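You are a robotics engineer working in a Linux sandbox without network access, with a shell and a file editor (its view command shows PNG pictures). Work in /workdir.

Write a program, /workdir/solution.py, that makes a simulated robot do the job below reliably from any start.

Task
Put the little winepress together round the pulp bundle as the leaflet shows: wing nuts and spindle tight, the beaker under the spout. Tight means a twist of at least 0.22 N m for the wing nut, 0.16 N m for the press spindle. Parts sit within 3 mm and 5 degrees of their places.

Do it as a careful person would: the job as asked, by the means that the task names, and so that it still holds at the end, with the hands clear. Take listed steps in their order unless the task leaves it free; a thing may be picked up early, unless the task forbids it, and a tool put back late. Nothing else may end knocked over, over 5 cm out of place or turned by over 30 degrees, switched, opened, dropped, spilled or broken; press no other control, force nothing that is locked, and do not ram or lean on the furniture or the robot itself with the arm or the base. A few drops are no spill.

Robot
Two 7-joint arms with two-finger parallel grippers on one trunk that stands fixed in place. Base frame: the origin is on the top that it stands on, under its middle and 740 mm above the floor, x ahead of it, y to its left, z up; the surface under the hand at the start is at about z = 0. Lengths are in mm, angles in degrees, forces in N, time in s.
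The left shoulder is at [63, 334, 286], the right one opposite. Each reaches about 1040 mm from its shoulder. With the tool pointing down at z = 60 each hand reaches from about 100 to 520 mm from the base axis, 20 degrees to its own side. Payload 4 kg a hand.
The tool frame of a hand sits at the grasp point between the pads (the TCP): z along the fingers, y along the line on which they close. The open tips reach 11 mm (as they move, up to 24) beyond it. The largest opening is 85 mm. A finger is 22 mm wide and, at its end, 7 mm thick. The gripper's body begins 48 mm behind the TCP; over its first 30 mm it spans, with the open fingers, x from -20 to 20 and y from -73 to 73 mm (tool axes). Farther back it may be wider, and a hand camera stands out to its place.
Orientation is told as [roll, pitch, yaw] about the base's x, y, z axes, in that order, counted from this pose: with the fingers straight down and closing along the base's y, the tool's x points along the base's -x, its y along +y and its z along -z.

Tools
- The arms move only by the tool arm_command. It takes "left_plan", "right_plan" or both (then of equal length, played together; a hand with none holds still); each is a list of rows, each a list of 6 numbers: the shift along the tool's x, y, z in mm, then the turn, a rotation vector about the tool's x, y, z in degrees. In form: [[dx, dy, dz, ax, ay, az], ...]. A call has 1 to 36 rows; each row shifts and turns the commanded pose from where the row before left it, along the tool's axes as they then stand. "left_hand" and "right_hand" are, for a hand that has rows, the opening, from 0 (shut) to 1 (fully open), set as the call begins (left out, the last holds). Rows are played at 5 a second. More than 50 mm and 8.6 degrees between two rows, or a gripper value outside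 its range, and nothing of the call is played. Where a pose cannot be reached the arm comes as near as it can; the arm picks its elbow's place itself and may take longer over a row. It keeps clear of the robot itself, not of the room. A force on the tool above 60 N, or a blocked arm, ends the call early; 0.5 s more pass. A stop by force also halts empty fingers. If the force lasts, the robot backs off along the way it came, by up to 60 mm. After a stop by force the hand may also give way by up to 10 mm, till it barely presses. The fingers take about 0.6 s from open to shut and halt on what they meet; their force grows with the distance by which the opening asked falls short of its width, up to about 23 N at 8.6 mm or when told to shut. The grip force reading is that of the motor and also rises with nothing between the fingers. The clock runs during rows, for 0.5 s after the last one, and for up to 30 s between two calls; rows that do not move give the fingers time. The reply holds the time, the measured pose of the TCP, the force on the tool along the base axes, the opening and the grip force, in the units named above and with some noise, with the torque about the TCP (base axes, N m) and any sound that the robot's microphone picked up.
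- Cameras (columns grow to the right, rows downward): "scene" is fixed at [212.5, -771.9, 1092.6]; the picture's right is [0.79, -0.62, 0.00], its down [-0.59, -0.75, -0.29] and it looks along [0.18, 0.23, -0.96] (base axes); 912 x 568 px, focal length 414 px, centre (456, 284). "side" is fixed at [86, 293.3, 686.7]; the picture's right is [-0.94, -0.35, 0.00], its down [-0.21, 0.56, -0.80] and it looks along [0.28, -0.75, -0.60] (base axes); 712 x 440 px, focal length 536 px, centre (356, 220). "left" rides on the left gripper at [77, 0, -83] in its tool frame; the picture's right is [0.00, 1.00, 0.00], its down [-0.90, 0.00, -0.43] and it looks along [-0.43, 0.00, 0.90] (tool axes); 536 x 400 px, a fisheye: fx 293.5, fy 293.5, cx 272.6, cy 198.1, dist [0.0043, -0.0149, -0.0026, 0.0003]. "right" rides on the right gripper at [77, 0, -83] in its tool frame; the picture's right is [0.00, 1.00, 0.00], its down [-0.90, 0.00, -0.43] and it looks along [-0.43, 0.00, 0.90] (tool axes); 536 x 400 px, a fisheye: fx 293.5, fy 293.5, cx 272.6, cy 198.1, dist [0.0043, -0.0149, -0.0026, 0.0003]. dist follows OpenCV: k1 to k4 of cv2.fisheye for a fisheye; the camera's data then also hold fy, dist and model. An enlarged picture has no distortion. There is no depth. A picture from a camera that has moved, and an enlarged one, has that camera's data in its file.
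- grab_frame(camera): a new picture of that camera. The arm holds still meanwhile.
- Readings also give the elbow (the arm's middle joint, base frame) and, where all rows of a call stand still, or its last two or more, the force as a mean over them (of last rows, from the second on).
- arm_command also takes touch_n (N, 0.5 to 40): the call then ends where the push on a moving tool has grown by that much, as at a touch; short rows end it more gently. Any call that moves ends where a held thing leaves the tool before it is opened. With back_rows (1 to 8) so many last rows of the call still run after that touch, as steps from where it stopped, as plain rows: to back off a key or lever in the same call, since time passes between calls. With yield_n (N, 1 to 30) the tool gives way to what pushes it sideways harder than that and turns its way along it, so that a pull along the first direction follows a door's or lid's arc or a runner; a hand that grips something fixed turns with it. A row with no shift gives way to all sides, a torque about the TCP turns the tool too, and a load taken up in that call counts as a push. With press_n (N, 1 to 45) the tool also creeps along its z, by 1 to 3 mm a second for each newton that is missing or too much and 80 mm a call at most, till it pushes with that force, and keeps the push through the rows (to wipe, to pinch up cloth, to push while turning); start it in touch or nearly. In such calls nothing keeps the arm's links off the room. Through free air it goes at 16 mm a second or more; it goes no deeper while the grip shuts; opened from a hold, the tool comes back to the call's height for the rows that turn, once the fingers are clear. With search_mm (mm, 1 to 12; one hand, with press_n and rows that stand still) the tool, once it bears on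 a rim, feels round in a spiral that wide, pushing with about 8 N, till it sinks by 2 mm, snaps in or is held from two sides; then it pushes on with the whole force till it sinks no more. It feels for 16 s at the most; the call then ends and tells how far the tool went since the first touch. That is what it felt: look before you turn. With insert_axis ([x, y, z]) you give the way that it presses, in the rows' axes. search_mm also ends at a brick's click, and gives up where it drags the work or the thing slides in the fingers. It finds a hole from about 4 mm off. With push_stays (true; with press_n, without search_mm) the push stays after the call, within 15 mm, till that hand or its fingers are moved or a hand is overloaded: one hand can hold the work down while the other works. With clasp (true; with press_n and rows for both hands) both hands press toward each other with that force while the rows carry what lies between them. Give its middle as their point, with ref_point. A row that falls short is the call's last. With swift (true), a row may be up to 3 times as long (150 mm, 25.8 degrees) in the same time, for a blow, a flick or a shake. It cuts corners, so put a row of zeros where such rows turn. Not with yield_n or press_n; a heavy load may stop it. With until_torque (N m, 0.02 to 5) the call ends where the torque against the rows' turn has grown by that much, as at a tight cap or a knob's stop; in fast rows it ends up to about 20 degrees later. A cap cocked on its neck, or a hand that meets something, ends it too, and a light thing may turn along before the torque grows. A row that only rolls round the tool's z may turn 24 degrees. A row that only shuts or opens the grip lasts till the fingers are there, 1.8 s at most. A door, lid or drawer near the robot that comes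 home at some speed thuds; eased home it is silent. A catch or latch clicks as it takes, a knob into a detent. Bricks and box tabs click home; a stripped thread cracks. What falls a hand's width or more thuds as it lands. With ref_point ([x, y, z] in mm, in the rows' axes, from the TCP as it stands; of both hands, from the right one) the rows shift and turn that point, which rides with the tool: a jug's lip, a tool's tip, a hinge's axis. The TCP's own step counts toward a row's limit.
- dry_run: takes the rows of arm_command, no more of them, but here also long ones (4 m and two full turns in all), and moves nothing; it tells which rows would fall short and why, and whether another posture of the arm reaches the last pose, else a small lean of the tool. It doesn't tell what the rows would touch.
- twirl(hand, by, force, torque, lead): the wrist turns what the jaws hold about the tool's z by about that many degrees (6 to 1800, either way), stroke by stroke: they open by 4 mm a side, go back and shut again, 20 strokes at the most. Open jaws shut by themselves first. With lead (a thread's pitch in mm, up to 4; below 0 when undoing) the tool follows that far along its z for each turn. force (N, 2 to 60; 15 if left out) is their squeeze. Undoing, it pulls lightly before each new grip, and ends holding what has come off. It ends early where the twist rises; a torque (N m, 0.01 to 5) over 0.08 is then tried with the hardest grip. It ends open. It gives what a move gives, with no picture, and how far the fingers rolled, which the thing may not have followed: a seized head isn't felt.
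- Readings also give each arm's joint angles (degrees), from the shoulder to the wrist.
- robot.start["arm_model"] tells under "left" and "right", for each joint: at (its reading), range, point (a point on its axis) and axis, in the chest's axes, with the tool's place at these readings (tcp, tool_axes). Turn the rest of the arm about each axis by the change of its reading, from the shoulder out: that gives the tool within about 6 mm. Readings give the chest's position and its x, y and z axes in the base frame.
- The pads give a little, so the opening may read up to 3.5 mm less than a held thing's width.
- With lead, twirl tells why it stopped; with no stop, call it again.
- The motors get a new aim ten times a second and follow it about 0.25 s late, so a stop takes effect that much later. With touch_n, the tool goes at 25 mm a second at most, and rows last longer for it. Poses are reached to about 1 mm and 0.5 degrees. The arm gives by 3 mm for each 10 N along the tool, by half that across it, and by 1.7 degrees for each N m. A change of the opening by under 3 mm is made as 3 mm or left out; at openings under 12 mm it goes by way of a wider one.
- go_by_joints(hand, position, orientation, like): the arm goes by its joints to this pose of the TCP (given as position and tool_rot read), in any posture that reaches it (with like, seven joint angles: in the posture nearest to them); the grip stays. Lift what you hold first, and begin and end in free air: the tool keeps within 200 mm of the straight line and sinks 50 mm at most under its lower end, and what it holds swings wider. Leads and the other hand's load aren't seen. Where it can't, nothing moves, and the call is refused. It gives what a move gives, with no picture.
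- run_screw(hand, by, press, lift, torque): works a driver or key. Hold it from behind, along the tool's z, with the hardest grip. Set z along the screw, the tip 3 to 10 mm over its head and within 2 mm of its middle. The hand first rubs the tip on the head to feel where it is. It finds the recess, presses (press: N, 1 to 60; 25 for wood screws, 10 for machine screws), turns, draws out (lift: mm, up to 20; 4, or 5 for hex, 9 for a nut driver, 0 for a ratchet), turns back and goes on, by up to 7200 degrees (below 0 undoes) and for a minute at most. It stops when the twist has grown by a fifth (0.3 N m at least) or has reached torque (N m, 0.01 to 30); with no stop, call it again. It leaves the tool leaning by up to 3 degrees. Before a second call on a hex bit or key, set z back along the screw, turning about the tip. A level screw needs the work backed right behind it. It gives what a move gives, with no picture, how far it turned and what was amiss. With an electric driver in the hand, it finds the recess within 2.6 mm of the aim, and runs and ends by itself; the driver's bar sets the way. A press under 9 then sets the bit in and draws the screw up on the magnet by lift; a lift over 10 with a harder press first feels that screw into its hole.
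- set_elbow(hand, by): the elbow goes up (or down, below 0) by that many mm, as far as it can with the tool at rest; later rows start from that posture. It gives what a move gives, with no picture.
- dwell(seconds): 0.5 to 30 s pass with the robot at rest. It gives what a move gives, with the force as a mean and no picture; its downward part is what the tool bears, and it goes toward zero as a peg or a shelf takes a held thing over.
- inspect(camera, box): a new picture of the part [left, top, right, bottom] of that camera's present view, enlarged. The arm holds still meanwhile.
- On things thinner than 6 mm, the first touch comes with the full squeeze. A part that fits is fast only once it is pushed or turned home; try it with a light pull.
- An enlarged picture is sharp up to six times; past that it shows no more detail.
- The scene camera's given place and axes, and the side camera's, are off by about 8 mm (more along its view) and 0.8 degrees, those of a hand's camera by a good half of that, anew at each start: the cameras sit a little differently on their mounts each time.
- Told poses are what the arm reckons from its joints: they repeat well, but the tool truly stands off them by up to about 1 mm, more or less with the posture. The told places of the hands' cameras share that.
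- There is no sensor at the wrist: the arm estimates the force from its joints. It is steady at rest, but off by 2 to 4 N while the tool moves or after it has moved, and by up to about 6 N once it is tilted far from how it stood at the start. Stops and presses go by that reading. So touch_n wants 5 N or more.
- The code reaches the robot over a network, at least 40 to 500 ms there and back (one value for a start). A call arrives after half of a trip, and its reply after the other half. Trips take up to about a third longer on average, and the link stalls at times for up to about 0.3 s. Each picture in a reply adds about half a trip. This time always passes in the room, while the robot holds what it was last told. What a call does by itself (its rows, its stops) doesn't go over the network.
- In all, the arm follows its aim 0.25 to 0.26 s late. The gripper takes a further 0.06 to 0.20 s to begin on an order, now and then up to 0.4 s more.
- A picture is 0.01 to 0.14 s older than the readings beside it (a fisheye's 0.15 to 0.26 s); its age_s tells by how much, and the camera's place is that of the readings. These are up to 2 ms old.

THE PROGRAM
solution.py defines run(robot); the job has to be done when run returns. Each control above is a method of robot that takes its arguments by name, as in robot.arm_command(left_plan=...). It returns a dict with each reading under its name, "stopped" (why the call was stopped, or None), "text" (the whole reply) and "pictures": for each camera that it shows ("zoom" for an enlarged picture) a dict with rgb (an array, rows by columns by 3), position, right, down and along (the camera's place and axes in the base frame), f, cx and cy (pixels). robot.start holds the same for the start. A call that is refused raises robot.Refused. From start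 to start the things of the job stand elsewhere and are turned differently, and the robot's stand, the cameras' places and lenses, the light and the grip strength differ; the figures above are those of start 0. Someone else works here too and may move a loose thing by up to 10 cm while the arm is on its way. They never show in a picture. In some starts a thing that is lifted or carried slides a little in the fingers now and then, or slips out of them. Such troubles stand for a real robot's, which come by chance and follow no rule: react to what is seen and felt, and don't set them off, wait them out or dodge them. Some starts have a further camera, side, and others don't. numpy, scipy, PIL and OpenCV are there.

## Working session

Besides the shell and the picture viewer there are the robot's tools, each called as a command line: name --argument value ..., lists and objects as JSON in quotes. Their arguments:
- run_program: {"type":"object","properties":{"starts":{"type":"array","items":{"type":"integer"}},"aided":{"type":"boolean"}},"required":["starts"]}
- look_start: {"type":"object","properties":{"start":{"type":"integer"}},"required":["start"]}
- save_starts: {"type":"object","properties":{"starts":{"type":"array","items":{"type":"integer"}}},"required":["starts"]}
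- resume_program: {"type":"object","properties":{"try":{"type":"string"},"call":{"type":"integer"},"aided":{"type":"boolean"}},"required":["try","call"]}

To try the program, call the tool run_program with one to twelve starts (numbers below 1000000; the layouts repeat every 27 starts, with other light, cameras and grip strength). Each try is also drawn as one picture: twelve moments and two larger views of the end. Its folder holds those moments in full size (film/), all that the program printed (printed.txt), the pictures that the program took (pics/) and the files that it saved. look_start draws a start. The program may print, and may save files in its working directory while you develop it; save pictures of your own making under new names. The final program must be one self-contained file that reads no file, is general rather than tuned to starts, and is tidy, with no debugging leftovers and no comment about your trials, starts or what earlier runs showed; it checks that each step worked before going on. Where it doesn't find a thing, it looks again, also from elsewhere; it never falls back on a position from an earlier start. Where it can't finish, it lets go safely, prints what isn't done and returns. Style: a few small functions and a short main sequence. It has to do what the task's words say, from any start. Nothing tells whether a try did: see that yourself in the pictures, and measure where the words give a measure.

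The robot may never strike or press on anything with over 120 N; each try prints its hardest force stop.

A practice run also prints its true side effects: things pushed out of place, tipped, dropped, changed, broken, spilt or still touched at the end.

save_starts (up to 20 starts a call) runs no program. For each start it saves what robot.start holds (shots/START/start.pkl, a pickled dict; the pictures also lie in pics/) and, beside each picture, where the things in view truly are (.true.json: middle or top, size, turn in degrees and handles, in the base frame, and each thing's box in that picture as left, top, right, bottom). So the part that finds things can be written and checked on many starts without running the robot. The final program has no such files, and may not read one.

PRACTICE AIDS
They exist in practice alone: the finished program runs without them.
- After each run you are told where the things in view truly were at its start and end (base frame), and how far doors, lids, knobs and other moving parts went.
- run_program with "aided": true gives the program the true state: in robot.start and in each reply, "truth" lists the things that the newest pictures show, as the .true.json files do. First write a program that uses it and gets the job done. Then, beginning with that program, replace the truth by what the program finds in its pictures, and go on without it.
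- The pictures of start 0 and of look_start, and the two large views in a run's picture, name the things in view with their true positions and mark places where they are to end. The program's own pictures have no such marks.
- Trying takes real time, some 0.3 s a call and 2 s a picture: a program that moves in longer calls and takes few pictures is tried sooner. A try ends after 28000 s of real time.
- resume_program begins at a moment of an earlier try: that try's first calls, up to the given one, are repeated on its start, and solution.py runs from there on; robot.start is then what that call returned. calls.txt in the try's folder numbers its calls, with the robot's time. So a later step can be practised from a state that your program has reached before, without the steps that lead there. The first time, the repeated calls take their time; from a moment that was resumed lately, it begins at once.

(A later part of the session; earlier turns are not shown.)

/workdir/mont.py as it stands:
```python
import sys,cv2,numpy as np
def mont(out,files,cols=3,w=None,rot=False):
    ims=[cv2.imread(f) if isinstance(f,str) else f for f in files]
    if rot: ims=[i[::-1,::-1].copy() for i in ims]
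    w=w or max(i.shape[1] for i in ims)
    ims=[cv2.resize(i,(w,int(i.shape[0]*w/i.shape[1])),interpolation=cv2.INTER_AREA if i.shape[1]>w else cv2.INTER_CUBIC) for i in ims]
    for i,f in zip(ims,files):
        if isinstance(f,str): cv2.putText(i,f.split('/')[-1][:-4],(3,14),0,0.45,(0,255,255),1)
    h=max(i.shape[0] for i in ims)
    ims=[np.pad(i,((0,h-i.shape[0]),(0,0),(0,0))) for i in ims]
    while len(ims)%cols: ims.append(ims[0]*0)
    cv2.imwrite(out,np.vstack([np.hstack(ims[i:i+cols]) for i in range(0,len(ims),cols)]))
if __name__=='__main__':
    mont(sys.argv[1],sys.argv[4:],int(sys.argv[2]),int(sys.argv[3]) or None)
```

```bash
cd /workdir && cat src/50_bench.py src/55_grips.py
```

```text
# ---------------------------------------------------------------- looking and travelling

def lookouts(again):
    """High poses from which the hand camera sees the whole table; other ones for a second look."""
    stand = pose(400, 0, 350, 270, 15) if again else pose(380, 0, 400, 90, 15)
    return [pose(*SHOULDER[:2], yaw=swing) @ stand @ DOWN for swing in range(-88 if again else -75, 76, 27)]


class Bench:
    """The hand, and what is known of the things on the table."""

    def __init__(self, robot):
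        self.robot, self.hand = robot, Hand(robot)
        self.lens = robot.start['pictures']['right']
        View.mount, View.error = inv(self.hand.at) @ camera_pose(self.lens), np.eye(4)
        self.parts = []
        self.held = self.hold = self.pinched = None  # the part in the fingers, its pose there and their opening
        self.cleared = []  # where parts were taken from

    @property
    def base(self):
        return self.parts[0]

    def all(self, name):
        return [part for part in self.parts if part.kind.name == name]

    def things(self, *but):
        return [(TRUNK, np.eye(4))] + [(part.kind.shape, part.X) for part in self.parts if part not in but]

    def near(self, X, reach, *but):
        """The things that may hide something at X."""
        return [(shape, Y) for shape, Y in self.things(*but)[1:]
                if norm(placed(Y, shape.skin)[:, :2] - X[:2, 3], axis=1).min() < reach]

    def look(self, points=None):
        """A new picture: enlarged round the points, if they take up a small part of it."""
        size = np.array(self.lens['rgb'].shape[1::-1])
        uv = to_pixels(self.lens, placed(inv(self.hand.at @ View.mount), points)) if points is not None else [0 * size, size]
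        low, high = np.clip([np.min(uv, 0) - 20, np.max(uv, 0) + 20], 0, size)
        half = max(50, *(high - low) / 2)
        if half > 180:
            reply = self.robot.grab_frame(camera='right')
        else:
            middle = np.clip((low + high) / 2, half, size - half)
            reply = self.robot.inspect(camera='right', box=[int(n) for n in (*middle - half, *middle + half)])
        load = [(self.held.kind.shape, self.hold)] if self.held and points is None else []
        return View(next(iter(reply['pictures'].values())), self.hand.width, load)

    def travel(self, goal, width=None):
        """Take the hand and what it holds to goal, clear of all things."""
        hand, room = self.hand, Room(self.things(self.held))
        points = np.vstack([gripper(round(w)).skin for w in (hand.width, width or hand.width)]
                           + ([placed(self.hold, self.held.kind.shape.skin)] if self.held else []))
        for attempt in range(2):
            cost, path = min(((room.cost(path, points), path) for path in routes(hand.aim, goal)), key=lambda way: way[0])
            log('  travel', show(goal @ DOWN), 'cost', cost, len(path), 'top', path[:, 2, 3].max().round())  #dev
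            if cost < np.inf and hand.can_follow(path):
                stopped = hand.play([*path[1:], goal], width)
                if stopped:
                    raise Failed(stopped)
                if norm(gap(hand.at, goal)) < 4:
                    return
            if not attempt:
                self.unfold(goal)
        raise Failed('the arm has no way there')

    def holding(self):
        return self.hand.width > self.pinched * 0.6 - 0.5

    def let_go(self, width):
        """Open the fingers to that width and draw them up."""
        self.held = None
        self.hand.grip(min(width, 85))
        self.hand.move(raised(self.hand.aim, HOVER), 20)

    def unfold(self, goal):
        """Rise, and take an easy posture high above goal."""
        self.hand.move(raised(self.hand.aim, max(0, 380 - self.hand.aim[2, 3])))
        self.hand.go_by_joints(from_polar(overhead(to_polar(goal), 400, 0)))

    def park_left(self):
        """Take the left arm out of the way."""
        x, y, z = self.robot.start['left_position']
        corners = [T @ DOWN for T in (pose(x, y, z), pose(460, y, 420), pose(380, 330, 450, 30), pose(150, 680, 450, 100))]
        path = np.concatenate([corners[:1]] + [line(A, B) for A, B in zip(corners, corners[1:])])
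        self.robot.arm_command(left_plan=gap(path[:-1], path[1:]).tolist())

    def overview(self, again=False):
        """Wide pictures of the whole table."""
        views = []
        for T in lookouts(again)[::1 if bearing(self.hand.aim[:3, 3] - SHOULDER) < 0 else -1]:
            self.travel(T, None if self.held else 85)
            views.append(self.look())
        return views

    def find(self, name, chart):
        """The pose at which a chart best shows a further part of that kind, or None."""
        kind, found = KINDS[name], [(0.06, None)]
        guesses = chart.matches(kind, Room(self.things()), 4)
        if name == 'spindle':
            guesses += [block.X @ place for block in self.all('block') for place in IN_BLOCK]
        for X in guesses:
            others, points = self.near(X, 150), placed(X, kind.shape.skin[::5])
            views = sorted(chart.views, key=lambda view: norm(view.camera[:3, 3] - X[:3, 3]) / 500
                           - view.shows(points, others).mean())
            if name == 'base':
                X, quality = fit(PRESS, X, views[:1], (6, 6, 5, 0.7, 0.7, 3))
            else:
                X, quality = kind.fit(X, views[:3], others, 3)
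            if all(norm(gap(kind.pivot(part.X), kind.pivot(X))) > 18 for part in self.all(name)):
                found.append((quality * chart.likeness(kind, X), X))
                log('  candidate', name, show(X), round(quality, 2), round(found[-1][0], 2))  #dev
        self.found = found  #dev
        return max(found, key=lambda match: match[0])[1]

    def discover(self, names, views):
        """Find a further part of each of those kinds; what the views do not show is looked for from elsewhere."""
        chart = Chart(views, self.things())
        for name in names:
            X = self.find(name, chart)
            if X is None:
                X = self.find(name, Chart(self.overview(again=True), self.things()))
            if X is None:
                raise Failed(f'the {name} is not to be seen')
            log('found', name, show(X))  #dev
            yield X

    def survey(self):
        """Find the press, the parts and what is in the way, and calibrate the camera."""
        self.park_left()
        self.hand.go_by_joints(lookouts(False)[1])
        views = self.overview()
        for names in (('base', 'leaflet'),
                      ('rack', 'block', 'beam', 'hoop', 'follower', 'bundle', 'beaker', 'spindle', 'nut', 'nut')):
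            for name, X in zip(names, self.discover(names, views)):
                self.parts.append(Part(KINDS[name], X))
            if 'base' in names:
                self.calibrate(self.base)
        self.parts += [Part(KINDS['stave'], self.all('rack')[0].X @ pocket) for pocket in POCKETS]

    def search(self, part):
        """Find a part that is not where it was thought to be. What is fitted to the base goes with it."""
        log('SEARCH', part.kind.name)  #dev
        views, known = self.overview(), self.parts
        group = [other for other in known if other is part or part is self.base and other.done]
        self.parts = [other for other in known if other not in group and other is not self.held]
        try:
            shift = next(self.discover([part.kind.name], views)) @ inv(part.X)
        finally:
            self.parts = known
        for other in group:
            other.X = shift @ other.X

    def locate(self, part, view, reach=4, slack=None):
        """Put the pose of a part right by a close view; returns whether it is there."""
        X, quality = part.kind.fit(part.X, [view], self.near(part.X, 150, part), reach, slack)
        log('locate', part.kind.name, round(quality, 2), show(X), 'moved', gap(part.X, X)); keep(view, part.kind.shape, X, self.near(part.X, 150, part))  #dev
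        if quality > part.kind.match:
            part.X = X
        return quality > part.kind.match

    def check_hold(self, view):
        """Put right how the held part sits in the fingers; returns whether it shows there."""
        kind, pivot = self.held.kind, view.tool @ pose(z=15)
        X, quality = max((fit(kind.shape, view.tool @ self.hold, [view], spread, (), pivot)
                          for spread in ((2.5, 0.7, 2.5, 1, 3, 1), (5, 0.7, 5, 1, 9, 1))), key=lambda match: match[1])
        log('hold', kind.name, round(quality, 2), 'moved', gap(pivot, X @ inv(view.tool @ self.hold) @ pivot)); keep(view, kind.shape, X, ())  #dev
        if quality > kind.match:
            self.hold = inv(view.tool) @ X
        return quality > kind.match

    def check_press(self, view, *loose):
        """Put right where the press stands, with all that is fitted to it; returns whether it is there."""
        base, fitted = self.base, [part for part in self.parts if part.done and part not in loose]
        group = Group([(part.kind.shape, inv(base.X) @ part.X) for part in fitted])
        others = [(part.kind.shape, part.X) for part in loose]
        others += [(self.held.kind.shape, view.tool @ self.hold)] if self.held else []
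        X, quality = fit(group, base.X, [view], (1.5, 1.5, 0, 0, 0, 0.3), others)
        if quality < 0.3:
            X, quality = max((X, quality), fit(group, base.X, [view], (6, 6, 0, 0, 0, 2), others),
                             key=lambda match: match[1])
        log('press', round(quality, 2), 'moved', gap(base.X, X)); keep(view, group, X, others)  #dev
        if quality > base.kind.match:
            shift = X @ inv(base.X)
            for part in fitted:
                part.X = shift @ part.X
        return quality > base.kind.match

    def calibrate(self, base):
        """Look at the press from several sides, to learn its place and how the camera sits."""
        views, swing = [], bearing(base.X[:3, 3] - SHOULDER)
        for yaw, height in ((35, 330), (95, 190), (155, 330), (215, 190), (275, 330)):
            T = pose(*base.X[:2, 3], height, swing + yaw) @ pose(-30, 0, 0, 0, 10) @ DOWN
            if strain(T) < 1.5:
                self.travel(T)
                views.append(self.look(placed(base.X, np.vstack([circle(95, 70), circle(30, 4, 0, -116)]))))
        base.X, base.done = calibrate(views, base.X), True


# ---------------------------------------------------------------- choosing grips

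CLEARANCE, RELEASE = 20, 12  # by so much the fingers open wider than a part, to take it and to let it go
HOVER = 55  # the hand looks at a part from this far above its grip


def grips(kind, X):
    """The tool poses from which a part at X can be pinched, each with the width to expect."""
    for frame, width, depth, most in kind.pinches:
        C = X @ frame
        for side, lean in product((1, -1) if abs(C[2, 1]) < 0.3 else (), range(-most, most + 1, 5)):
            across = np.cross(side * C[:3, 1], (0, 0, 1))
            F = np.eye(4)
            F[:3] = np.column_stack([across / norm(across), side * C[:3, 1], np.cross(across / norm(across), side * C[:3, 1]), C[:3, 3]])
            x, angle = -0.15 * lean, np.radians(lean)
            z = finger_reach(width) - (depth - (11 - abs(x)) * abs(np.sin(angle))) / np.cos(angle)
            yield F @ pose(pitch=lean) @ DOWN @ pose(-x, 0, -z), width


def effort(T, room, width, opening, rise):
    """How awkward it is to work at tool poses T and to rise from there; infinite where it can't be done."""
    cost = strain(T) + 0.5 * strain(raised(T, rise)) + ((180 - tilt(T)) / 45) ** 2
    cost[tilt(T) < 112] = np.inf
    points, fine = np.vstack([gripper(round(w)).skin for w in (width, width + opening)]), np.isfinite(cost)
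    tips, body = points[points[:, 2] > -12], points[points[:, 2] <= -12]
    barred = room.hits(raised(T[fine], 8), tips) | room.hits(raised(T[fine], -3), body)
    cost[fine] += np.where(barred, np.inf, room.hits(T[fine], body[body[:, 2] < -45], wide=True))
    return cost


def best_grip(kind, X, goals, rise, room, start):
    """The easiest grip on a part at X that lets it be put at one of the goals: cost, tool pose and width."""
    options, best = list(grips(kind, X)), (np.inf, None, None)
    for width in dict.fromkeys(width for _, width in options):
        T = np.array([T for T, w in options if w == width])
        cost = effort(T, room, width, CLEARANCE, HOVER) + norm(gap(start, T)[:, 3:], axis=1) / 300
        for i in np.argsort(cost):
            if cost[i] < best[0]:
                total = cost[i] + end_costs(T[i], goals @ inv(X) @ T[i], room, width, rise).min()
                best = min(best, (total, T[i], width), key=lambda option: option[0])
        if best[0] < np.inf:
            break
    return best


def end_costs(T, ends, room, width, rise):
    return effort(ends, room, width, RELEASE, rise) + abs(joints(ends)[6] - joints(T)[6]) / 300
```

```bash
cd /workdir && cat src/60_work.py src/dev.py
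```

```text
# ---------------------------------------------------------------- picking and placing

def spun(X, by):
    return np.array([X @ pose(yaw=yaw) for yaw in range(0, 360, by)])


class Job:
    """The poses in which a part may end, and the way in: down by rise, beside them by aside.

    They ride with the press unless they are on_table. The part may be let go from drop above them.
    """

    def __init__(self, seats, rise, aside=0, drop=0, on_table=False):
        self.seats, self.rise, self.aside, self.drop, self.on_table = np.array(seats), rise, aside, drop, on_table

    def goals(self, bench):
        return self.seats if self.on_table else bench.base.X @ self.seats


def plan(bench, part, job):
    """The next leg of a job, with the grip for it: the job itself, or a stop at which to grip anew."""
    kind, room, start = part.kind, Room(bench.things(part)), bench.hand.aim

    def grip_for(leg, X):
        return best_grip(kind, X, raised(leg.goals(bench), leg.drop), leg.rise, room, start)

    pockets = [X for name, origin in bench.cleared if name == kind.name == 'stave' for X in spun(origin, 180)]
    spots = [kind.pivot(part.X)] + [origin for name, origin in bench.cleared if name in ('hoop', 'follower', 'beam')]
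    flat = [pose(*spot[:2, 3], yaw=yaw) @ next(kind.stances()) for spot in spots for yaw in range(0, 360, 30)]
    leg = job
    for stops, rise in ((pockets, 45), (flat, 30), ([], 0)):
        cost, T, width = grip_for(leg, part.X)
        log('grip', kind.name, 'direct' if leg is job else 'stop', round(cost, 2), None if T is None else show(T @ DOWN), width)  #dev
        if T is not None:
            return leg, T, width
        stops = [X for X in stops if stops is pockets or not room.hits(raised(X, 16), kind.shape.skin, wide=True)]
        costs = np.array([grip_for(leg, X)[0] for X in stops])
        if np.isfinite(costs).any():
            leg = Job(np.array(stops)[costs < costs.min() + 0.7], rise, drop=2, on_table=True)
    raise Failed(f'the {kind.name} lies where it cannot be gripped')


def pick(bench, part, job):
    """Take hold of a part and lift it. Returns the leg of the job that this grip is good for."""
    hand, seen = bench.hand, False
    for _ in range(5):
        leg, T, width = plan(bench, part, job)
        if seen and norm(gap(hand.aim, raised(T, HOVER))) < 20:
            break
        bench.travel(raised(T, HOVER), 85)
        seen = bench.locate(part, bench.look(part.skin))
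        if not seen:
            bench.search(part)
    else:
        raise Failed(f'the {part.kind.name} does not show clearly')
    hand.move(hand.toward(raised(T, HOVER)), wait=2, width=min(85, width + CLEARANCE))
    hand.move(raised(hand.aim, -HOVER), 10, touch_n=10)
    if hand.at[2, 3] < T[2, 3] + 5 and abs(hand.grip(0) - width) < 5:
        bench.held, bench.hold, bench.pinched = part, inv(hand.at) @ part.X, hand.width
        if part.origin is None:
            part.origin = part.X
            bench.cleared.append((part.kind.name, part.X))
        low = raised(hand.aim, 20)
        hand.play([*line(hand.aim, low, 5), *line(low, raised(low, max(30, np.ptp(part.skin[:, 2]) - 8)), 20)])
        return leg
    bench.let_go(width + CLEARANCE)
    raise Failed(f'the fingers missed the {part.kind.name}')


def put(bench, job):
    """Lower the held part onto the easiest of a job's seats and let go. Returns the number of that seat."""
    hand, part = bench.hand, bench.held
    if not bench.holding():
        raise Failed(f'the {part.kind.name} has slipped out')
    ends = raised(job.goals(bench), job.drop) @ inv(bench.hold)
    choice = end_costs(hand.aim, ends, Room(bench.things(part)), bench.pinched, job.rise).argmin()
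    outward = pose(*-job.aside * bench.base.X[:3, 1])
    bench.travel(outward @ raised(ends[choice], job.rise))
    part.X = job.goals(bench)[choice]
    for _ in range(3):
        skin = part.kind.shape.skin
        view = bench.look(np.vstack([placed(hand.at @ bench.hold, skin), placed(job.goals(bench)[choice], skin)]))
        if not (bench.holding() and bench.check_hold(view)):
            raise Failed(f'the {part.kind.name} has slipped')
        if not (job.on_table or bench.check_press(view)):
            bench.search(bench.base)
            raise Failed('the press does not show where it stood')
        end = raised(job.goals(bench)[choice], job.drop) @ inv(bench.hold)
        T = hand.toward(end)
        hand.move(outward @ raised(T, job.rise))
        corners = [hand.aim] + [outward @ raised(T, 4), raised(T, 4)] * bool(job.aside) + [raised(T, -5 - job.drop)]
        hand.play(np.concatenate([line(A, B, 10) for A, B in zip(corners, corners[1:])]), touch_n=8)
        log('put', part.kind.name, 'short by', gap(end, hand.at), round(hand.at[2, 3] - end[2, 3], 1))  #dev
        if norm((hand.at - end)[:2, 3]) < 4 and hand.at[2, 3] < end[2, 3] + 2.5:
            part.X = job.goals(bench)[choice]
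            bench.let_go(bench.pinched + RELEASE)
            return choice
        beside = outward @ raised(T, hand.aim[2, 3] - T[2, 3] + 2)
        hand.play([*line(hand.aim, beside, 10), *line(beside, outward @ raised(T, job.rise), 20)])
    raise Failed(f'the {part.kind.name} does not go into its place')


def sits(bench, part, seat, within, reach=2):
    """Whether a part is seen upright on its seat on the press, no more than within to the side."""
    bench.hand.grip(85)
    view = bench.look(np.vstack([part.skin, placed(bench.base.X, circle(70, 70))]))
    if not bench.locate(part, view, reach, 1.5):
        return False
    bench.check_press(view, part)
    shift = (part.kind.pivot(part.X) - part.kind.pivot(bench.base.X @ seat))[:3, 3]
    log('offset', part.kind.name, shift, round(tilt(part.X), 1))  #dev
    return norm(shift[:2]) < within and abs(shift[2]) < 4 and tilt(part.X) < 5


def install(bench, part, job):
    """Bring a part to one of the seats of a job and see that it sits there."""
    trouble, misfits = None, 0
    for _ in range(8):
        try:
            if not bench.held:
                leg = pick(bench, part, job)
            choice = put(bench, leg)
            if leg is job:
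                if sits(bench, part, job.seats[choice], 3 if misfits else 2.2):
                    part.done, part.seat = True, job.seats[choice]
                    return
                misfits += 1
                raise Failed(f'the {part.kind.name} sits badly')
        except Failed as error:
            log('TROUBLE', error)  #dev
            trouble = error
            if bench.held and not bench.holding():
                bench.let_go(bench.hand.width)
    raise trouble


def fit_all(bench, name, seats, every, rise, **way):
    """Put each part of a kind on a seat of its own, turned by any multiple of every."""
    for part in sorted(bench.all(name), key=lambda part: norm(part.X[:2, 3] - SHOULDER[:2])):
        taken = [inv(bench.base.X) @ other.X for other in bench.all(name) if other.done]
        free = [seat for seat in seats if all(norm((seat - X)[:2, 3]) > 15 for X in taken)]
        install(bench, part, Job(np.concatenate([spun(seat, every) for seat in free]), rise, **way))
        state(bench, name + str(len(taken)))  #dev


# ---------------------------------------------------------------- tightening

TIGHT = 0.4  # N m; more than is asked, since the twist is read only roughly


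def straddle(bench, part, tips, hub, wide):
    """Bring the open fingers down beside the hub of a nut or the spindle, their tips at that height."""
    def over_hub():
        X = pose(*part.X[:2, 3], tips + finger_reach(hub), bearing(part.X[:3, 0]))
        return min(spun(X, 180) @ DOWN, key=lambda T: norm(gap(first, T)))

    hand = bench.hand
    X = pose(*part.X[:2, 3], tips + finger_reach(hub), bearing(part.X[:3, 0]))
    first = min(spun(X, 180) @ DOWN, key=lambda T: abs(joints(T)[6] - 15))
    bench.travel(raised(first, HOVER), 85)
    if not bench.locate(part, bench.look(part.skin), 3, 1):
        raise Failed(f'the {part.kind.name} does not show on the press')
    T = over_hub()
    hand.move(hand.toward(raised(T, HOVER)), wait=2, width=wide)
    if hand.move(raised(hand.aim, -HOVER), 10, touch_n=10) and hand.at[2, 3] > T[2, 3] + 3:
        bench.let_go(wide)
        raise Failed(f'the fingers do not get round the {part.kind.name}')


def screw_down(hand, hub, wide, pitch, travel):
    """Turn what is between the fingers, half a turn at a time. Returns whether it has come tight."""
    idle, height = [hand.twist], hand.aim[2, 3]
    for stroke in range(22):
        if abs(hand.grip(0) - hub) > 5:
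            return False
        turn, nearly = joints(hand.aim)[6] + 90, (stroke + 2.5) * pitch / 2 > travel
        stopped = hand.roll(turn, 7 if nearly else 12, pitch * turn / 360, until_torque=0.35)
        log('stroke', stroke, round(turn), hand.twist, bool(stopped))  #dev
        for _ in range(14 if stopped else 0):
            hand.roll(3.5, 2)
            log('prove', round(hand.twist - np.median(idle), 2), hand.width)  #dev
            if hand.twist - np.median(idle) > TIGHT:
                return True
        back = 180 if joints(hand.aim)[6] < -30 else 0
        hand.roll(-back, 18, hand.aim[2, 3] - height, wait=3, width=wide)
        idle.append(hand.twist)
    return False


def tighten(bench, name, tips, hub, pitch, travel):
    """Screw each part of a kind down by travel, until it is tight, and see that it has gone down."""
    for part in bench.all(name):
        wide, seat = 2 * part.kind.shape.skin[:, 0].max() + 14, inv(bench.base.X) @ part.X
        seat = pose(*seat[:2, 3], part.seat[2, 3] - travel)
        for _ in range(3):
            straddle(bench, part, tips, hub, wide)
            tight = screw_down(bench.hand, hub, wide, pitch, travel)
            part.X = pose(*(bench.base.X @ seat)[:3, 3], bearing(bench.hand.at[:3, 0]) + 25 * tight)
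            bench.let_go(wide)
            if sits(bench, part, seat, 4, reach=4) and tight:
                break
        else:
            raise Failed(f'the {name} does not come tight')
        state(bench, 'tight' + name + str(bench.all(name).index(part)))  #dev


# ---------------------------------------------------------------- the job

def withdraw(bench):
    """Put back what the hand still holds, and take the hand clear."""
    hand, part = bench.hand, bench.held
    try:
        if part:
            put(bench, Job([part.origin], 50, drop=3, on_table=True))
        bench.travel(min(lookouts(False), key=lambda T: norm(gap(hand.aim, T))), 85)
    except Failed:
        if bench.held:
            hand.move(raised(hand.aim, 20 - hand.aim[2, 3]), 20, touch_n=6)
        bench.let_go(85)


STEPS = (
    ('finding the parts', Bench.survey),
    ('bundle', partial(fit_all, name='bundle', seats=[pose(z=78.5)], every=15, rise=50)),
    ('staves', partial(fit_all, name='stave', seats=SLOTS, every=180, rise=105)),
    ('hoop', partial(fit_all, name='hoop', seats=[pose(z=136)], every=15, rise=38, drop=6.5)),
    ('follower', partial(fit_all, name='follower', seats=[pose(z=114)], every=15, rise=60)),
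    ('crossbeam', partial(fit_all, name='beam', seats=[pose(z=172)], every=180, rise=45)),
    ('wing nuts', partial(fit_all, name='nut', seats=[pose(x, 0, 197.5) for x in (-125, 125)], every=15, rise=30)),
    ('tightening the wing nuts', partial(tighten, name='nut', tips=193, hub=18.5, pitch=1.25, travel=7.5)),
    ('spindle', partial(fit_all, name='spindle', seats=[pose(z=169)], every=15, rise=45)),
    ('tightening the spindle', partial(tighten, name='spindle', tips=203, hub=21, pitch=1.75, travel=10.5)),
    ('beaker', partial(fit_all, name='beaker', seats=[pose(0, -116, 4)], every=15, rise=70, aside=28)),
)


def run(robot):
    _LOG[0] = None; _KEEP.clear()  #dev
    bench = Bench(robot)
    for number, (_, action) in enumerate(STEPS):
        try:
            action(bench)
            if number == 0: state(bench, 'survey')  #dev
        except (Failed, robot.Refused) as error:
            log('GAVE UP', error)  #dev
            print(f'Stopped: {error}. Not done:', ', '.join(name for name, _ in STEPS[number:]))
            break
    else:
        print('The winepress is together.')
    withdraw(bench)
import pickle, time, os  #dev
np.set_printoptions(precision=1, suppress=True, linewidth=220)  #dev
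_LOG = [None]; _KEEP = []  #dev
def log(*a):  #dev
    if _LOG[0] is None: _LOG[0] = open('log.txt', 'w')  #dev
    print(*a, file=_LOG[0], flush=True)  #dev
def show(X): return np.round([*X[:3, 3], *Rotation.from_matrix(X[:3, :3]).as_euler('xyz', degrees=True)], 1)  #dev
def trace(h, n, o):  #dev
    l = h.reply; extra = [x for x in l['text'].split('\n') if not x.startswith(('time', 'left_', 'right_', 'chest', 'right joints', 'left joints'))]  #dev
    log('   t', l['time'], n, o or '', show(h.at @ DOWN), 'err', gap(h.aim, h.at), 'F', l['right_force'], 'Tz', l['right_torque'][2], 'w', l['right_grip_width'], 'J', [round(j) for j in l['right_joint angles']], ' | '.join(extra)[:160])  #dev
def keep(view, shape, X, others):  #dev
    im = view.lens['rgb'][:, :, ::-1].copy()  #dev
    for u in view.pixels(X, view.edges(shape, X, others)[0]): cv2.circle(im, tuple(int(round(c * 16)) for c in u), 10, (0, 255, 0), -1, cv2.LINE_AA, 4)  #dev
    _KEEP.append(1); cv2.imwrite(f'fit{len(_KEEP):03d}.jpg', im); log('     -> fit%03d' % len(_KEEP))  #dev
def state(b, tag):  #dev
    pickle.dump(([(p.kind.name, p.X, p.done, p.origin, p.seat) for p in b.parts], View.error, View.mount, b.cleared), open(f'state_{tag}.pkl', 'wb')); log('STATE', tag, 't', b.hand.reply['time'])  #dev
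```

```bash
cd /workdir && cat dv.py tf.py lg.sh mk.py x3.py build.py; ls runs/023_start28 | head -40; ls runs/023_start28/pics | head -20; ./lg.sh 023_start28 | grep -n -i -A3 -B3 "spindle" | head -80
```

```text
import glob,json
exec(''.join(open(f).read() for f in sorted(glob.glob('src/[0-9]*.py')))+open('src/dev.py').read())
from mont import mont
def pic_of(reply): return list(reply['pictures'].values())[0]
def set_mount(start):
    s=pickle.load(open(f'shots/{start%27}/start.pkl','rb')); r,p,y=s['right_tool_rot']
    View.mount=inv(pose(*s['right_position'],y,p,r)@DOWN)@camera_pose(s['pictures']['right']); View.error=np.eye(4)
def draw(view,items,others=(),txt='',scale=1):
    im=cv2.resize(view.lens['rgb'][:,:,::-1].copy(),None,fx=scale,fy=scale,interpolation=cv2.INTER_CUBIC)
    for shape,X in items:
        for u in view.pixels(X,view.edges(shape,X,others)[0]):
            cv2.circle(im,tuple(int(round(((c+.5)*scale-.5)*16)) for c in u),10,(0,255,0),-1,cv2.LINE_AA,4)
    cv2.putText(im,txt,(3,18),0,0.55,(0,255,255),2)
    return im
def truth(s):
    out={}
    for cam in ('scene','side','right','left'):
        try: d=json.load(open(f'shots/{s%27}/pics/000_{cam}.true.json'))
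        except Exception: continue
        for t in d['things']: out[(t['name'],tuple(t['centre']))]=t
    return list(out.values())
def runview(f,width=85):
    d=json.load(open(f[:-4]+'.json')); d['rgb']=cv2.imread(f)[:,:,::-1]; return View(d,width)
def dataset(s):
    d=sorted(glob.glob(f'runs/01[5-9]_start{s}'))[0]
    fs=sorted(glob.glob(d+'/pics/*_right.png')); j=json.load(open(fs[0][:-4]+'.json'))
    st=pickle.load(open(f'shots/{s%27}/start.pkl','rb'))
    set_mount(s)
    return [runview(f) for f in fs[1:]],[runview(f) for f in sorted(glob.glob(d+'/pics/*_zoom.png'))]
def true_base(s):
    t=[t for t in truth(s) if t['name']=='winepress base'][0]
    return pose(*t['centre'][:2],0,t['yaw'])@pose(0,27.5)
exec(open('dv.py').read())
from scipy.optimize import minimize
parts,View.error,View.mount,_=pickle.load(open('runs/017_start27/state_survey.pkl','rb'))
fs=sorted(glob.glob('runs/019_start27/pics/*_zoom.png'))[1:]
V=[runview(f) for f in fs]
P={n:X for n,X,_ in parts[::-1]}
def score(shape,X,views,blur):
    return float(agreement(views,[v.edges(shape,X,()) for v in views],X,blur))
def opt(make,p0,views,steps):
    p=np.array(p0,float)
    for blur,sc in ((4,1),(2,.5),(1,.3)):
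        best=score(*make(p),views,blur)
        for it in range(4):
            for i in range(len(p)):
                for s in (1,-1):
                    while True:
                        q=p.copy(); q[i]+=s*steps[i]*sc/(1+it)
                        try: v=score(*make(q),views,blur)
                        except Exception: v=-1
                        if v>best: best,p=v,q
                        else: break
        print(blur,round(best,3),p.round(2).tolist())
    return p
if __name__=='__main__':
    import sys
    if sys.argv[1]=='bundle':
        def star(r0,r1,z,yaw): 
            a=np.radians(np.arange(25)*15+yaw); r=np.where(np.arange(25)%2,r0,r1); return np.column_stack([r*np.cos(a),r*np.sin(a),0*a+z])
        def mk(p): return Shape([],[star(p[0],p[1],55,p[2])],[rod(3,30,31)],spacing=1),pose(*p[3:6])
        best=max(range(0,30,3),key=lambda y:score(*mk([9.8,12,y,164.5,-692.5,6]),V[:7],2)); 
        p=opt(mk,[9.8,12,best,164.5,-692.5,6],V[:7],[.5,.5,2,1,1,1]); X=pose(*p[3:6])
        def mk2(q): return Shape([np.vstack([rod(q[0],q[1],q[2]),rod(q[3],2,q[4])])],spacing=2),X@pose(q[5],q[6])
        q=opt(mk2,[50,16,24,42,33,0,0],V[:7],[.5,2,2,2,2,1,1])
        ims=[draw(v,[mk(p),mk2(q)]) for v in V[:7]]
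    if sys.argv[1]=='spindle':
        def sh(p):
            L,z0,z1,t,rh,zh,rt,zt,rp,c,cone=p
            bar=np.vstack([box((-L,L),(c-t,t-c),(z0+c,z1-c)),box((c-L,L-c),(-t,t),(z0+c,z1-c)),box((c-L,L-c),(c-t,t-c),(z0,z1)),box((.3*c-L,L-.3*c),(.3*c-t,t-.3*c),(z0+.3*c,z1-.3*c))])
            return Shape([bar,np.vstack([rod(rp-2.5,0,1),rod(rp,cone,zt)]),rod(rt,zt,zh),rod(rh,zh,z1)],spacing=1.5)
        K=KINDS['spindle']; vs=V[7:10]
        X0=pose(452,-730,10.5,-83,0,90); X,q=fit(SPINDLE,X0,vs,(2,2,1,1,1,2),(),K.pivot(X0)); print(show(X),q)
        def mk(p): return sh(p[:11]),X@step(p[11:])
        p=opt(mk,[28,55,73,7,10,52,6.4,21,5,3,3,0,0,0,0,0,0],vs,[1]*11+[1]*6); print(show(mk(p)[1]))
        ims=[draw(v,[mk(p)]) for v in vs]
    if sys.argv[1]=='nut':
        K=KINDS['nut']; vs=V[19:24]; X0=[X for n,X,_ in parts if n=='nut'][0]
        X,q=fit(NUT,X0,vs,(3,3,4,5,5,3),(),K.pivot(X0)); print(show(X),q)
        ims=[draw(v,[(NUT,X)]) for v in vs]
        for v in vs: Y,q=K.fit(X@pose(2,1,1,3),[v],(),4); print(show(Y),q)
    if sys.argv[1]=='sp2':
        K=KINDS['spindle']; ims=[]
        X0=pose(449,-729,10.5,-83,0,90); X,q=fit(SPINDLE,X0,V[7:10],(2,2,1,1,1,2),(),K.pivot(X0)); print(show(X),q)
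        for v in V[7:10]: Y,q=K.fit(X@pose(2,1,1,3),[v],(),4); print(show(Y),q); ims.append(draw(v,[(SPINDLE,X)]))
        K=KINDS['bundle']; X=pose(165.2,-691.9,6.5)
        for v in V[:7]: Y,q=K.fit(X@pose(2,1,-1,3),[v],(),4); print(show(Y),round(q,2),show(fit(BUNDLE,X@pose(2,1,-1,3),[v],(4,4,3,.5,.5,0))[0]))
    cv2.imwrite('my/m.png',np.vstack([np.hstack([cv2.resize(i,(450,450)) for i in (ims+[0*ims[0]]*8)[k:k+4]]) for k in (0,4)]))
#!/bin/bash
# lg.sh run [from] : compact log
f=runs/$1/log.txt
sed -n "/${2:-STATE survey}/,\$p" $f | grep -v '^   t \|travel\|candidate\|-> fit' | sed 's/ \+/ /g; s/\[ /[/g' | awk '/^grip/{printf "\n%s %s %s|", $2,$3,$4; next} /^locate/{printf " L%s",$3; next} /^hold/{printf " H%s",$3; for(i=5;i<=NF;i++) printf " %s",$i; next} /^press/{printf " P%s",$2; next} /^put/{printf " put %s",$NF; next} /^offset/{printf " off"; for(i=3;i<=NF;i++) printf " %s",$i; next} {printf " <%s>", substr($0,1,110)}'; echo
# mk.py run tag -> prints python that restores state
import pickle,sys,numpy as np
def inline(run,tag):
    parts,err,mount,cleared=pickle.load(open(f'runs/{run}/state_{tag}.pkl','rb'))
    L=lambda X:'np.array(%r)'%np.round(X,5).tolist()
    s='def restore(robot):\n    _LOG[0]=None; _KEEP.clear()\n    robot.start.setdefault("pictures",{})\n    if "right" not in robot.start["pictures"] or "right_position" not in robot.start:\n        r=robot.dwell(seconds=0.5); r["pictures"]=robot.grab_frame(camera="right")["pictures"]; robot.start=r\n    b=Bench(robot); View.error=%s; View.mount=%s\n'%(L(err),L(mount))
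    for n,X,d,o,se in parts: s+='    p=Part(KINDS[%r],%s); b.parts.append(p); p.done=%r; p.origin=%s; p.seat=%s\n'%(n,L(X),d,None if o is None else L(o),None if se is None else L(se))
    s+='    b.cleared=[%s]\n    return b\n'%','.join('(%r,%s)'%(n,L(X)) for n,X in cleared)
    return s
if __name__=='__main__': open('st.py','w').write(inline(*sys.argv[1:3]))
def run(robot):
    b=restore(robot); h=b.hand
    other=[p for p in b.all('nut') if not p.done][0]; b.parts.remove(other)
    STEPS[7][1](b)
    STEPS[8][1](b)
    STEPS[9][1](b)
    STEPS[10][1](b)
    withdraw(b)
    views=b.overview(True)
    log(show(b.find('nut',Chart(views,b.things()))))
import glob,sys,re
# build.py [final] | build.py testfile
parts=[open(f).read() for f in sorted(glob.glob('src/[0-9]*.py'))]
src=''.join(parts)
if sys.argv[1:]==['final']:
    src=''.join(l for l in src.splitlines(True) if '#dev' not in l)
else:
    src+='\n\n'+open('src/dev.py').read()+''.join('\n\n'+open(f).read() for f in sys.argv[1:])
open('solution.py','w').write(src); compile(src,'solution.py','exec'); print(len(src.splitlines()),'lines')
calls.txt
film
film.png
fit001.jpg
fit002.jpg
fit003.jpg
fit004.jpg
fit005.jpg
fit006.jpg
fit007.jpg
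fit008.jpg
fit009.jpg
fit010.jpg
fit011.jpg
fit012.jpg
fit013.jpg
fit014.jpg
fit015.jpg
fit016.jpg
fit017.jpg
fit018.jpg
fit019.jpg
fit020.jpg
fit021.jpg
fit022.jpg
fit023.jpg
fit024.jpg
fit025.jpg
fit026.jpg
fit027.jpg
fit028.jpg
fit029.jpg
fit030.jpg
fit031.jpg
fit032.jpg
fit033.jpg
fit034.jpg
fit035.jpg
fit036.jpg
fit037.jpg
352_zoom.json
352_zoom.png
354_right.json
354_right.png
357_zoom.json
357_zoom.png
407_zoom.json
407_zoom.png
410_zoom.json
410_zoom.png
417_zoom.json
417_zoom.png
421_zoom.json
421_zoom.png
426_zoom.json
426_zoom.png
432_zoom.json
432_zoom.png
436_zoom.json
436_zoom.png
```

```bash
cd /workdir && grep -n -A2 "^locate\|^hold" runs/023_start28/log.txt | grep -v "^--" | cut -c1-160 | head -30; python3 mont.py my/m.png 3 1350 runs/023_start28/pics/{407,410,417}_zoom.png $(ls runs/022_start27/pics/*zoom.png | tail -12 | head -6); ls runs/022_start27/pics/*.png; grep "^locate\|^hold" runs/022_start27/log.txt
```

```text
3:locate nut 0.46 [ 405.5 -641.4  199.4   -0.1   -0.7   14.9] moved [ 0.3  0.1  0.4 -1.8 -0.8 -1.1]
4-     -> fit001
5-   t 668.0 3 {'right_hand': np.float64(0.7058823529411765)} [ 405.6 -641.4  272.     0.2   -0.2 -165.1] err [ 0.2 -0.2 -0.2 -0.2  0.3  0.1] F [-0.6, 0.4, -0.4
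65:locate nut 0.43 [ 405.5 -642.4  191.7   -0.9    0.    -9.1] moved [ 0.3 -0.7  1.8 -0.9 -0.   2.9]
66-     -> fit002
67-press 0.47 moved [-0.6 -0.8  0.   0.   0.   0. ]
74:locate spindle 0.26 [ 250.  -760.5   13.1   92.1   -0.1  -69.1] moved [ 0.9  5.5 -0.5  3.1 -1.3 -0.6]
75-     -> fit004
76-grip spindle direct 2.57 [ 189.4 -783.7   24.8   -0.2  -45.    21.1] 54.5
83:hold spindle 0.35 moved [-2.9  0.3  7.7  0.5 16.4 -0. ]
84-     -> fit005
85-press 0.36 moved [ 0.4  0.8  0.  -0.   0.   0.1]
91:hold spindle 0.33 moved [ 0.2 -0.2 -0.3 -0.3 -0.1 -0.2]
92-     -> fit007
93-press 0.38 moved [-0.2 -0.2  0.  -0.  -0.   0.1]
99:hold spindle 0.34 moved [-0.2  0.3  0.4  0.1  0.4  0.1]
100-     -> fit009
101-press 0.37 moved [ 0.   0.3  0.  -0.  -0.   0. ]
110:hold spindle 0.34 moved [ 0.5 -0.3 -0.7 -0.1 -0.4 -0.1]
111-     -> fit011
112-press 0.38 moved [ 0.3 -0.3  0.  -0.   0.  -0. ]
118:hold spindle 0.36 moved [ 0.2 -0.2 -0.3 -0.1 -0.2 -0.1]
119-     -> fit013
120-press 0.37 moved [-0.   0.3  0.  -0.  -0.  -0. ]
126:hold spindle 0.35 moved [-0.1  0.   0.  -0.   0.  -0. ]
127-     -> fit015
128-press 0.37 moved [-0.2 -0.3  0.  -0.  -0.   0. ]
137:hold spindle 0.34 moved [ 0.2 -0.  -0.3  0.   0.1  0. ]
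138-     -> fit017
139-press 0.38 moved [ 0.2 -0.1  0.  -0.  -0.  -0. ]
runs/022_start27/pics/297_zoom.png
runs/022_start27/pics/299_right.png
runs/022_start27/pics/302_zoom.png
runs/022_start27/pics/388_zoom.png
runs/022_start27/pics/391_zoom.png
runs/022_start27/pics/398_zoom.png
runs/022_start27/pics/404_zoom.png
runs/022_start27/pics/407_zoom.png
runs/022_start27/pics/497_zoom.png
runs/022_start27/pics/501_zoom.png
runs/022_start27/pics/508_zoom.png
runs/022_start27/pics/514_zoom.png
runs/022_start27/pics/517_zoom.png
runs/022_start27/pics/590_zoom.png
runs/022_start27/pics/593_zoom.png
runs/022_start27/pics/600_zoom.png
runs/022_start27/pics/606_zoom.png
locate nut 0.46 [ 443.5 -634.1  198.7    0.1   -1.     3.9] moved [ 1.1  0.7 -0.4 -1.6 -1.1  0.8]
locate nut 0.32 [ 443.8 -635.4  192.6   -0.1   -0.3  -53.9] moved [ 1.3 -0.3 -6.1 -0.  -0.3 10.4]
locate nut 0.43 [ 203.8 -439.3    9.6   90.3   -0.2   -1.9] moved [-0.8  3.  -0.8 -2.6  1.  -1. ]
hold nut 0.4 moved [ 0.4 -0.4 -0.5 -0.  -1.3  0.1]
locate nut 0.41 [ 431.7 -385.3  198.9    0.9    0.    34.6] moved [-0.  -1.   1.3  0.9  0.1  1.7]
locate nut 0.45 [ 432.4 -383.7  199.9    0.2   -0.3   32.2] moved [ 1.4  1.   0.9 -0.7 -0.4 -2.3]
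locate nut 0.23 [ 431.9 -385.4  193.1   -2.8    2.2  -27.7] moved [ 0.6 -1.6 -6.8 -3.   1.9  8.9]
locate spindle 0.38 [ 448.8 -729.6   10.3   91.6    2.8  -82.6] moved [-4.8 -1.9  1.  -2.4  1.5 -1.6]
hold spindle 0.36 moved [-0.3  0.3 -0.9 -0.1 -1.   0.4]
locate spindle 0.48 [ 436.9 -510.   169.2    2.1    0.6  108.4] moved [-0.1  3.8  0.2  2.2  0.6 -0.2]
locate spindle 0.32 [ 437.6 -511.3  169.8    1.7    1.6  109.6] moved [-1.5 -0.2  0.6 -0.5  1.   1.2]
locate spindle 0.19 [ 435.8 -508.9  163.4   -5.4    2.   -86.6] moved [-2.5 -1.7 -6.4 -5.4  1.9  1.9]
locate beaker 0.45 [ 159.4 -389.3    0.2    1.     1.     0. ] moved [-1.7  0.9  0.5  0.8  0.8 -0. ]
hold beaker 0.39 moved [-3.3 -0.1  2.3 -0.4  1.2 -0.1]
locate beaker 0.46 [ 321.  -515.8    4.6    0.6    2.2 -132.4] moved [ 1.7 -0.7  0.8  0.6  2.1 -0. ]
```

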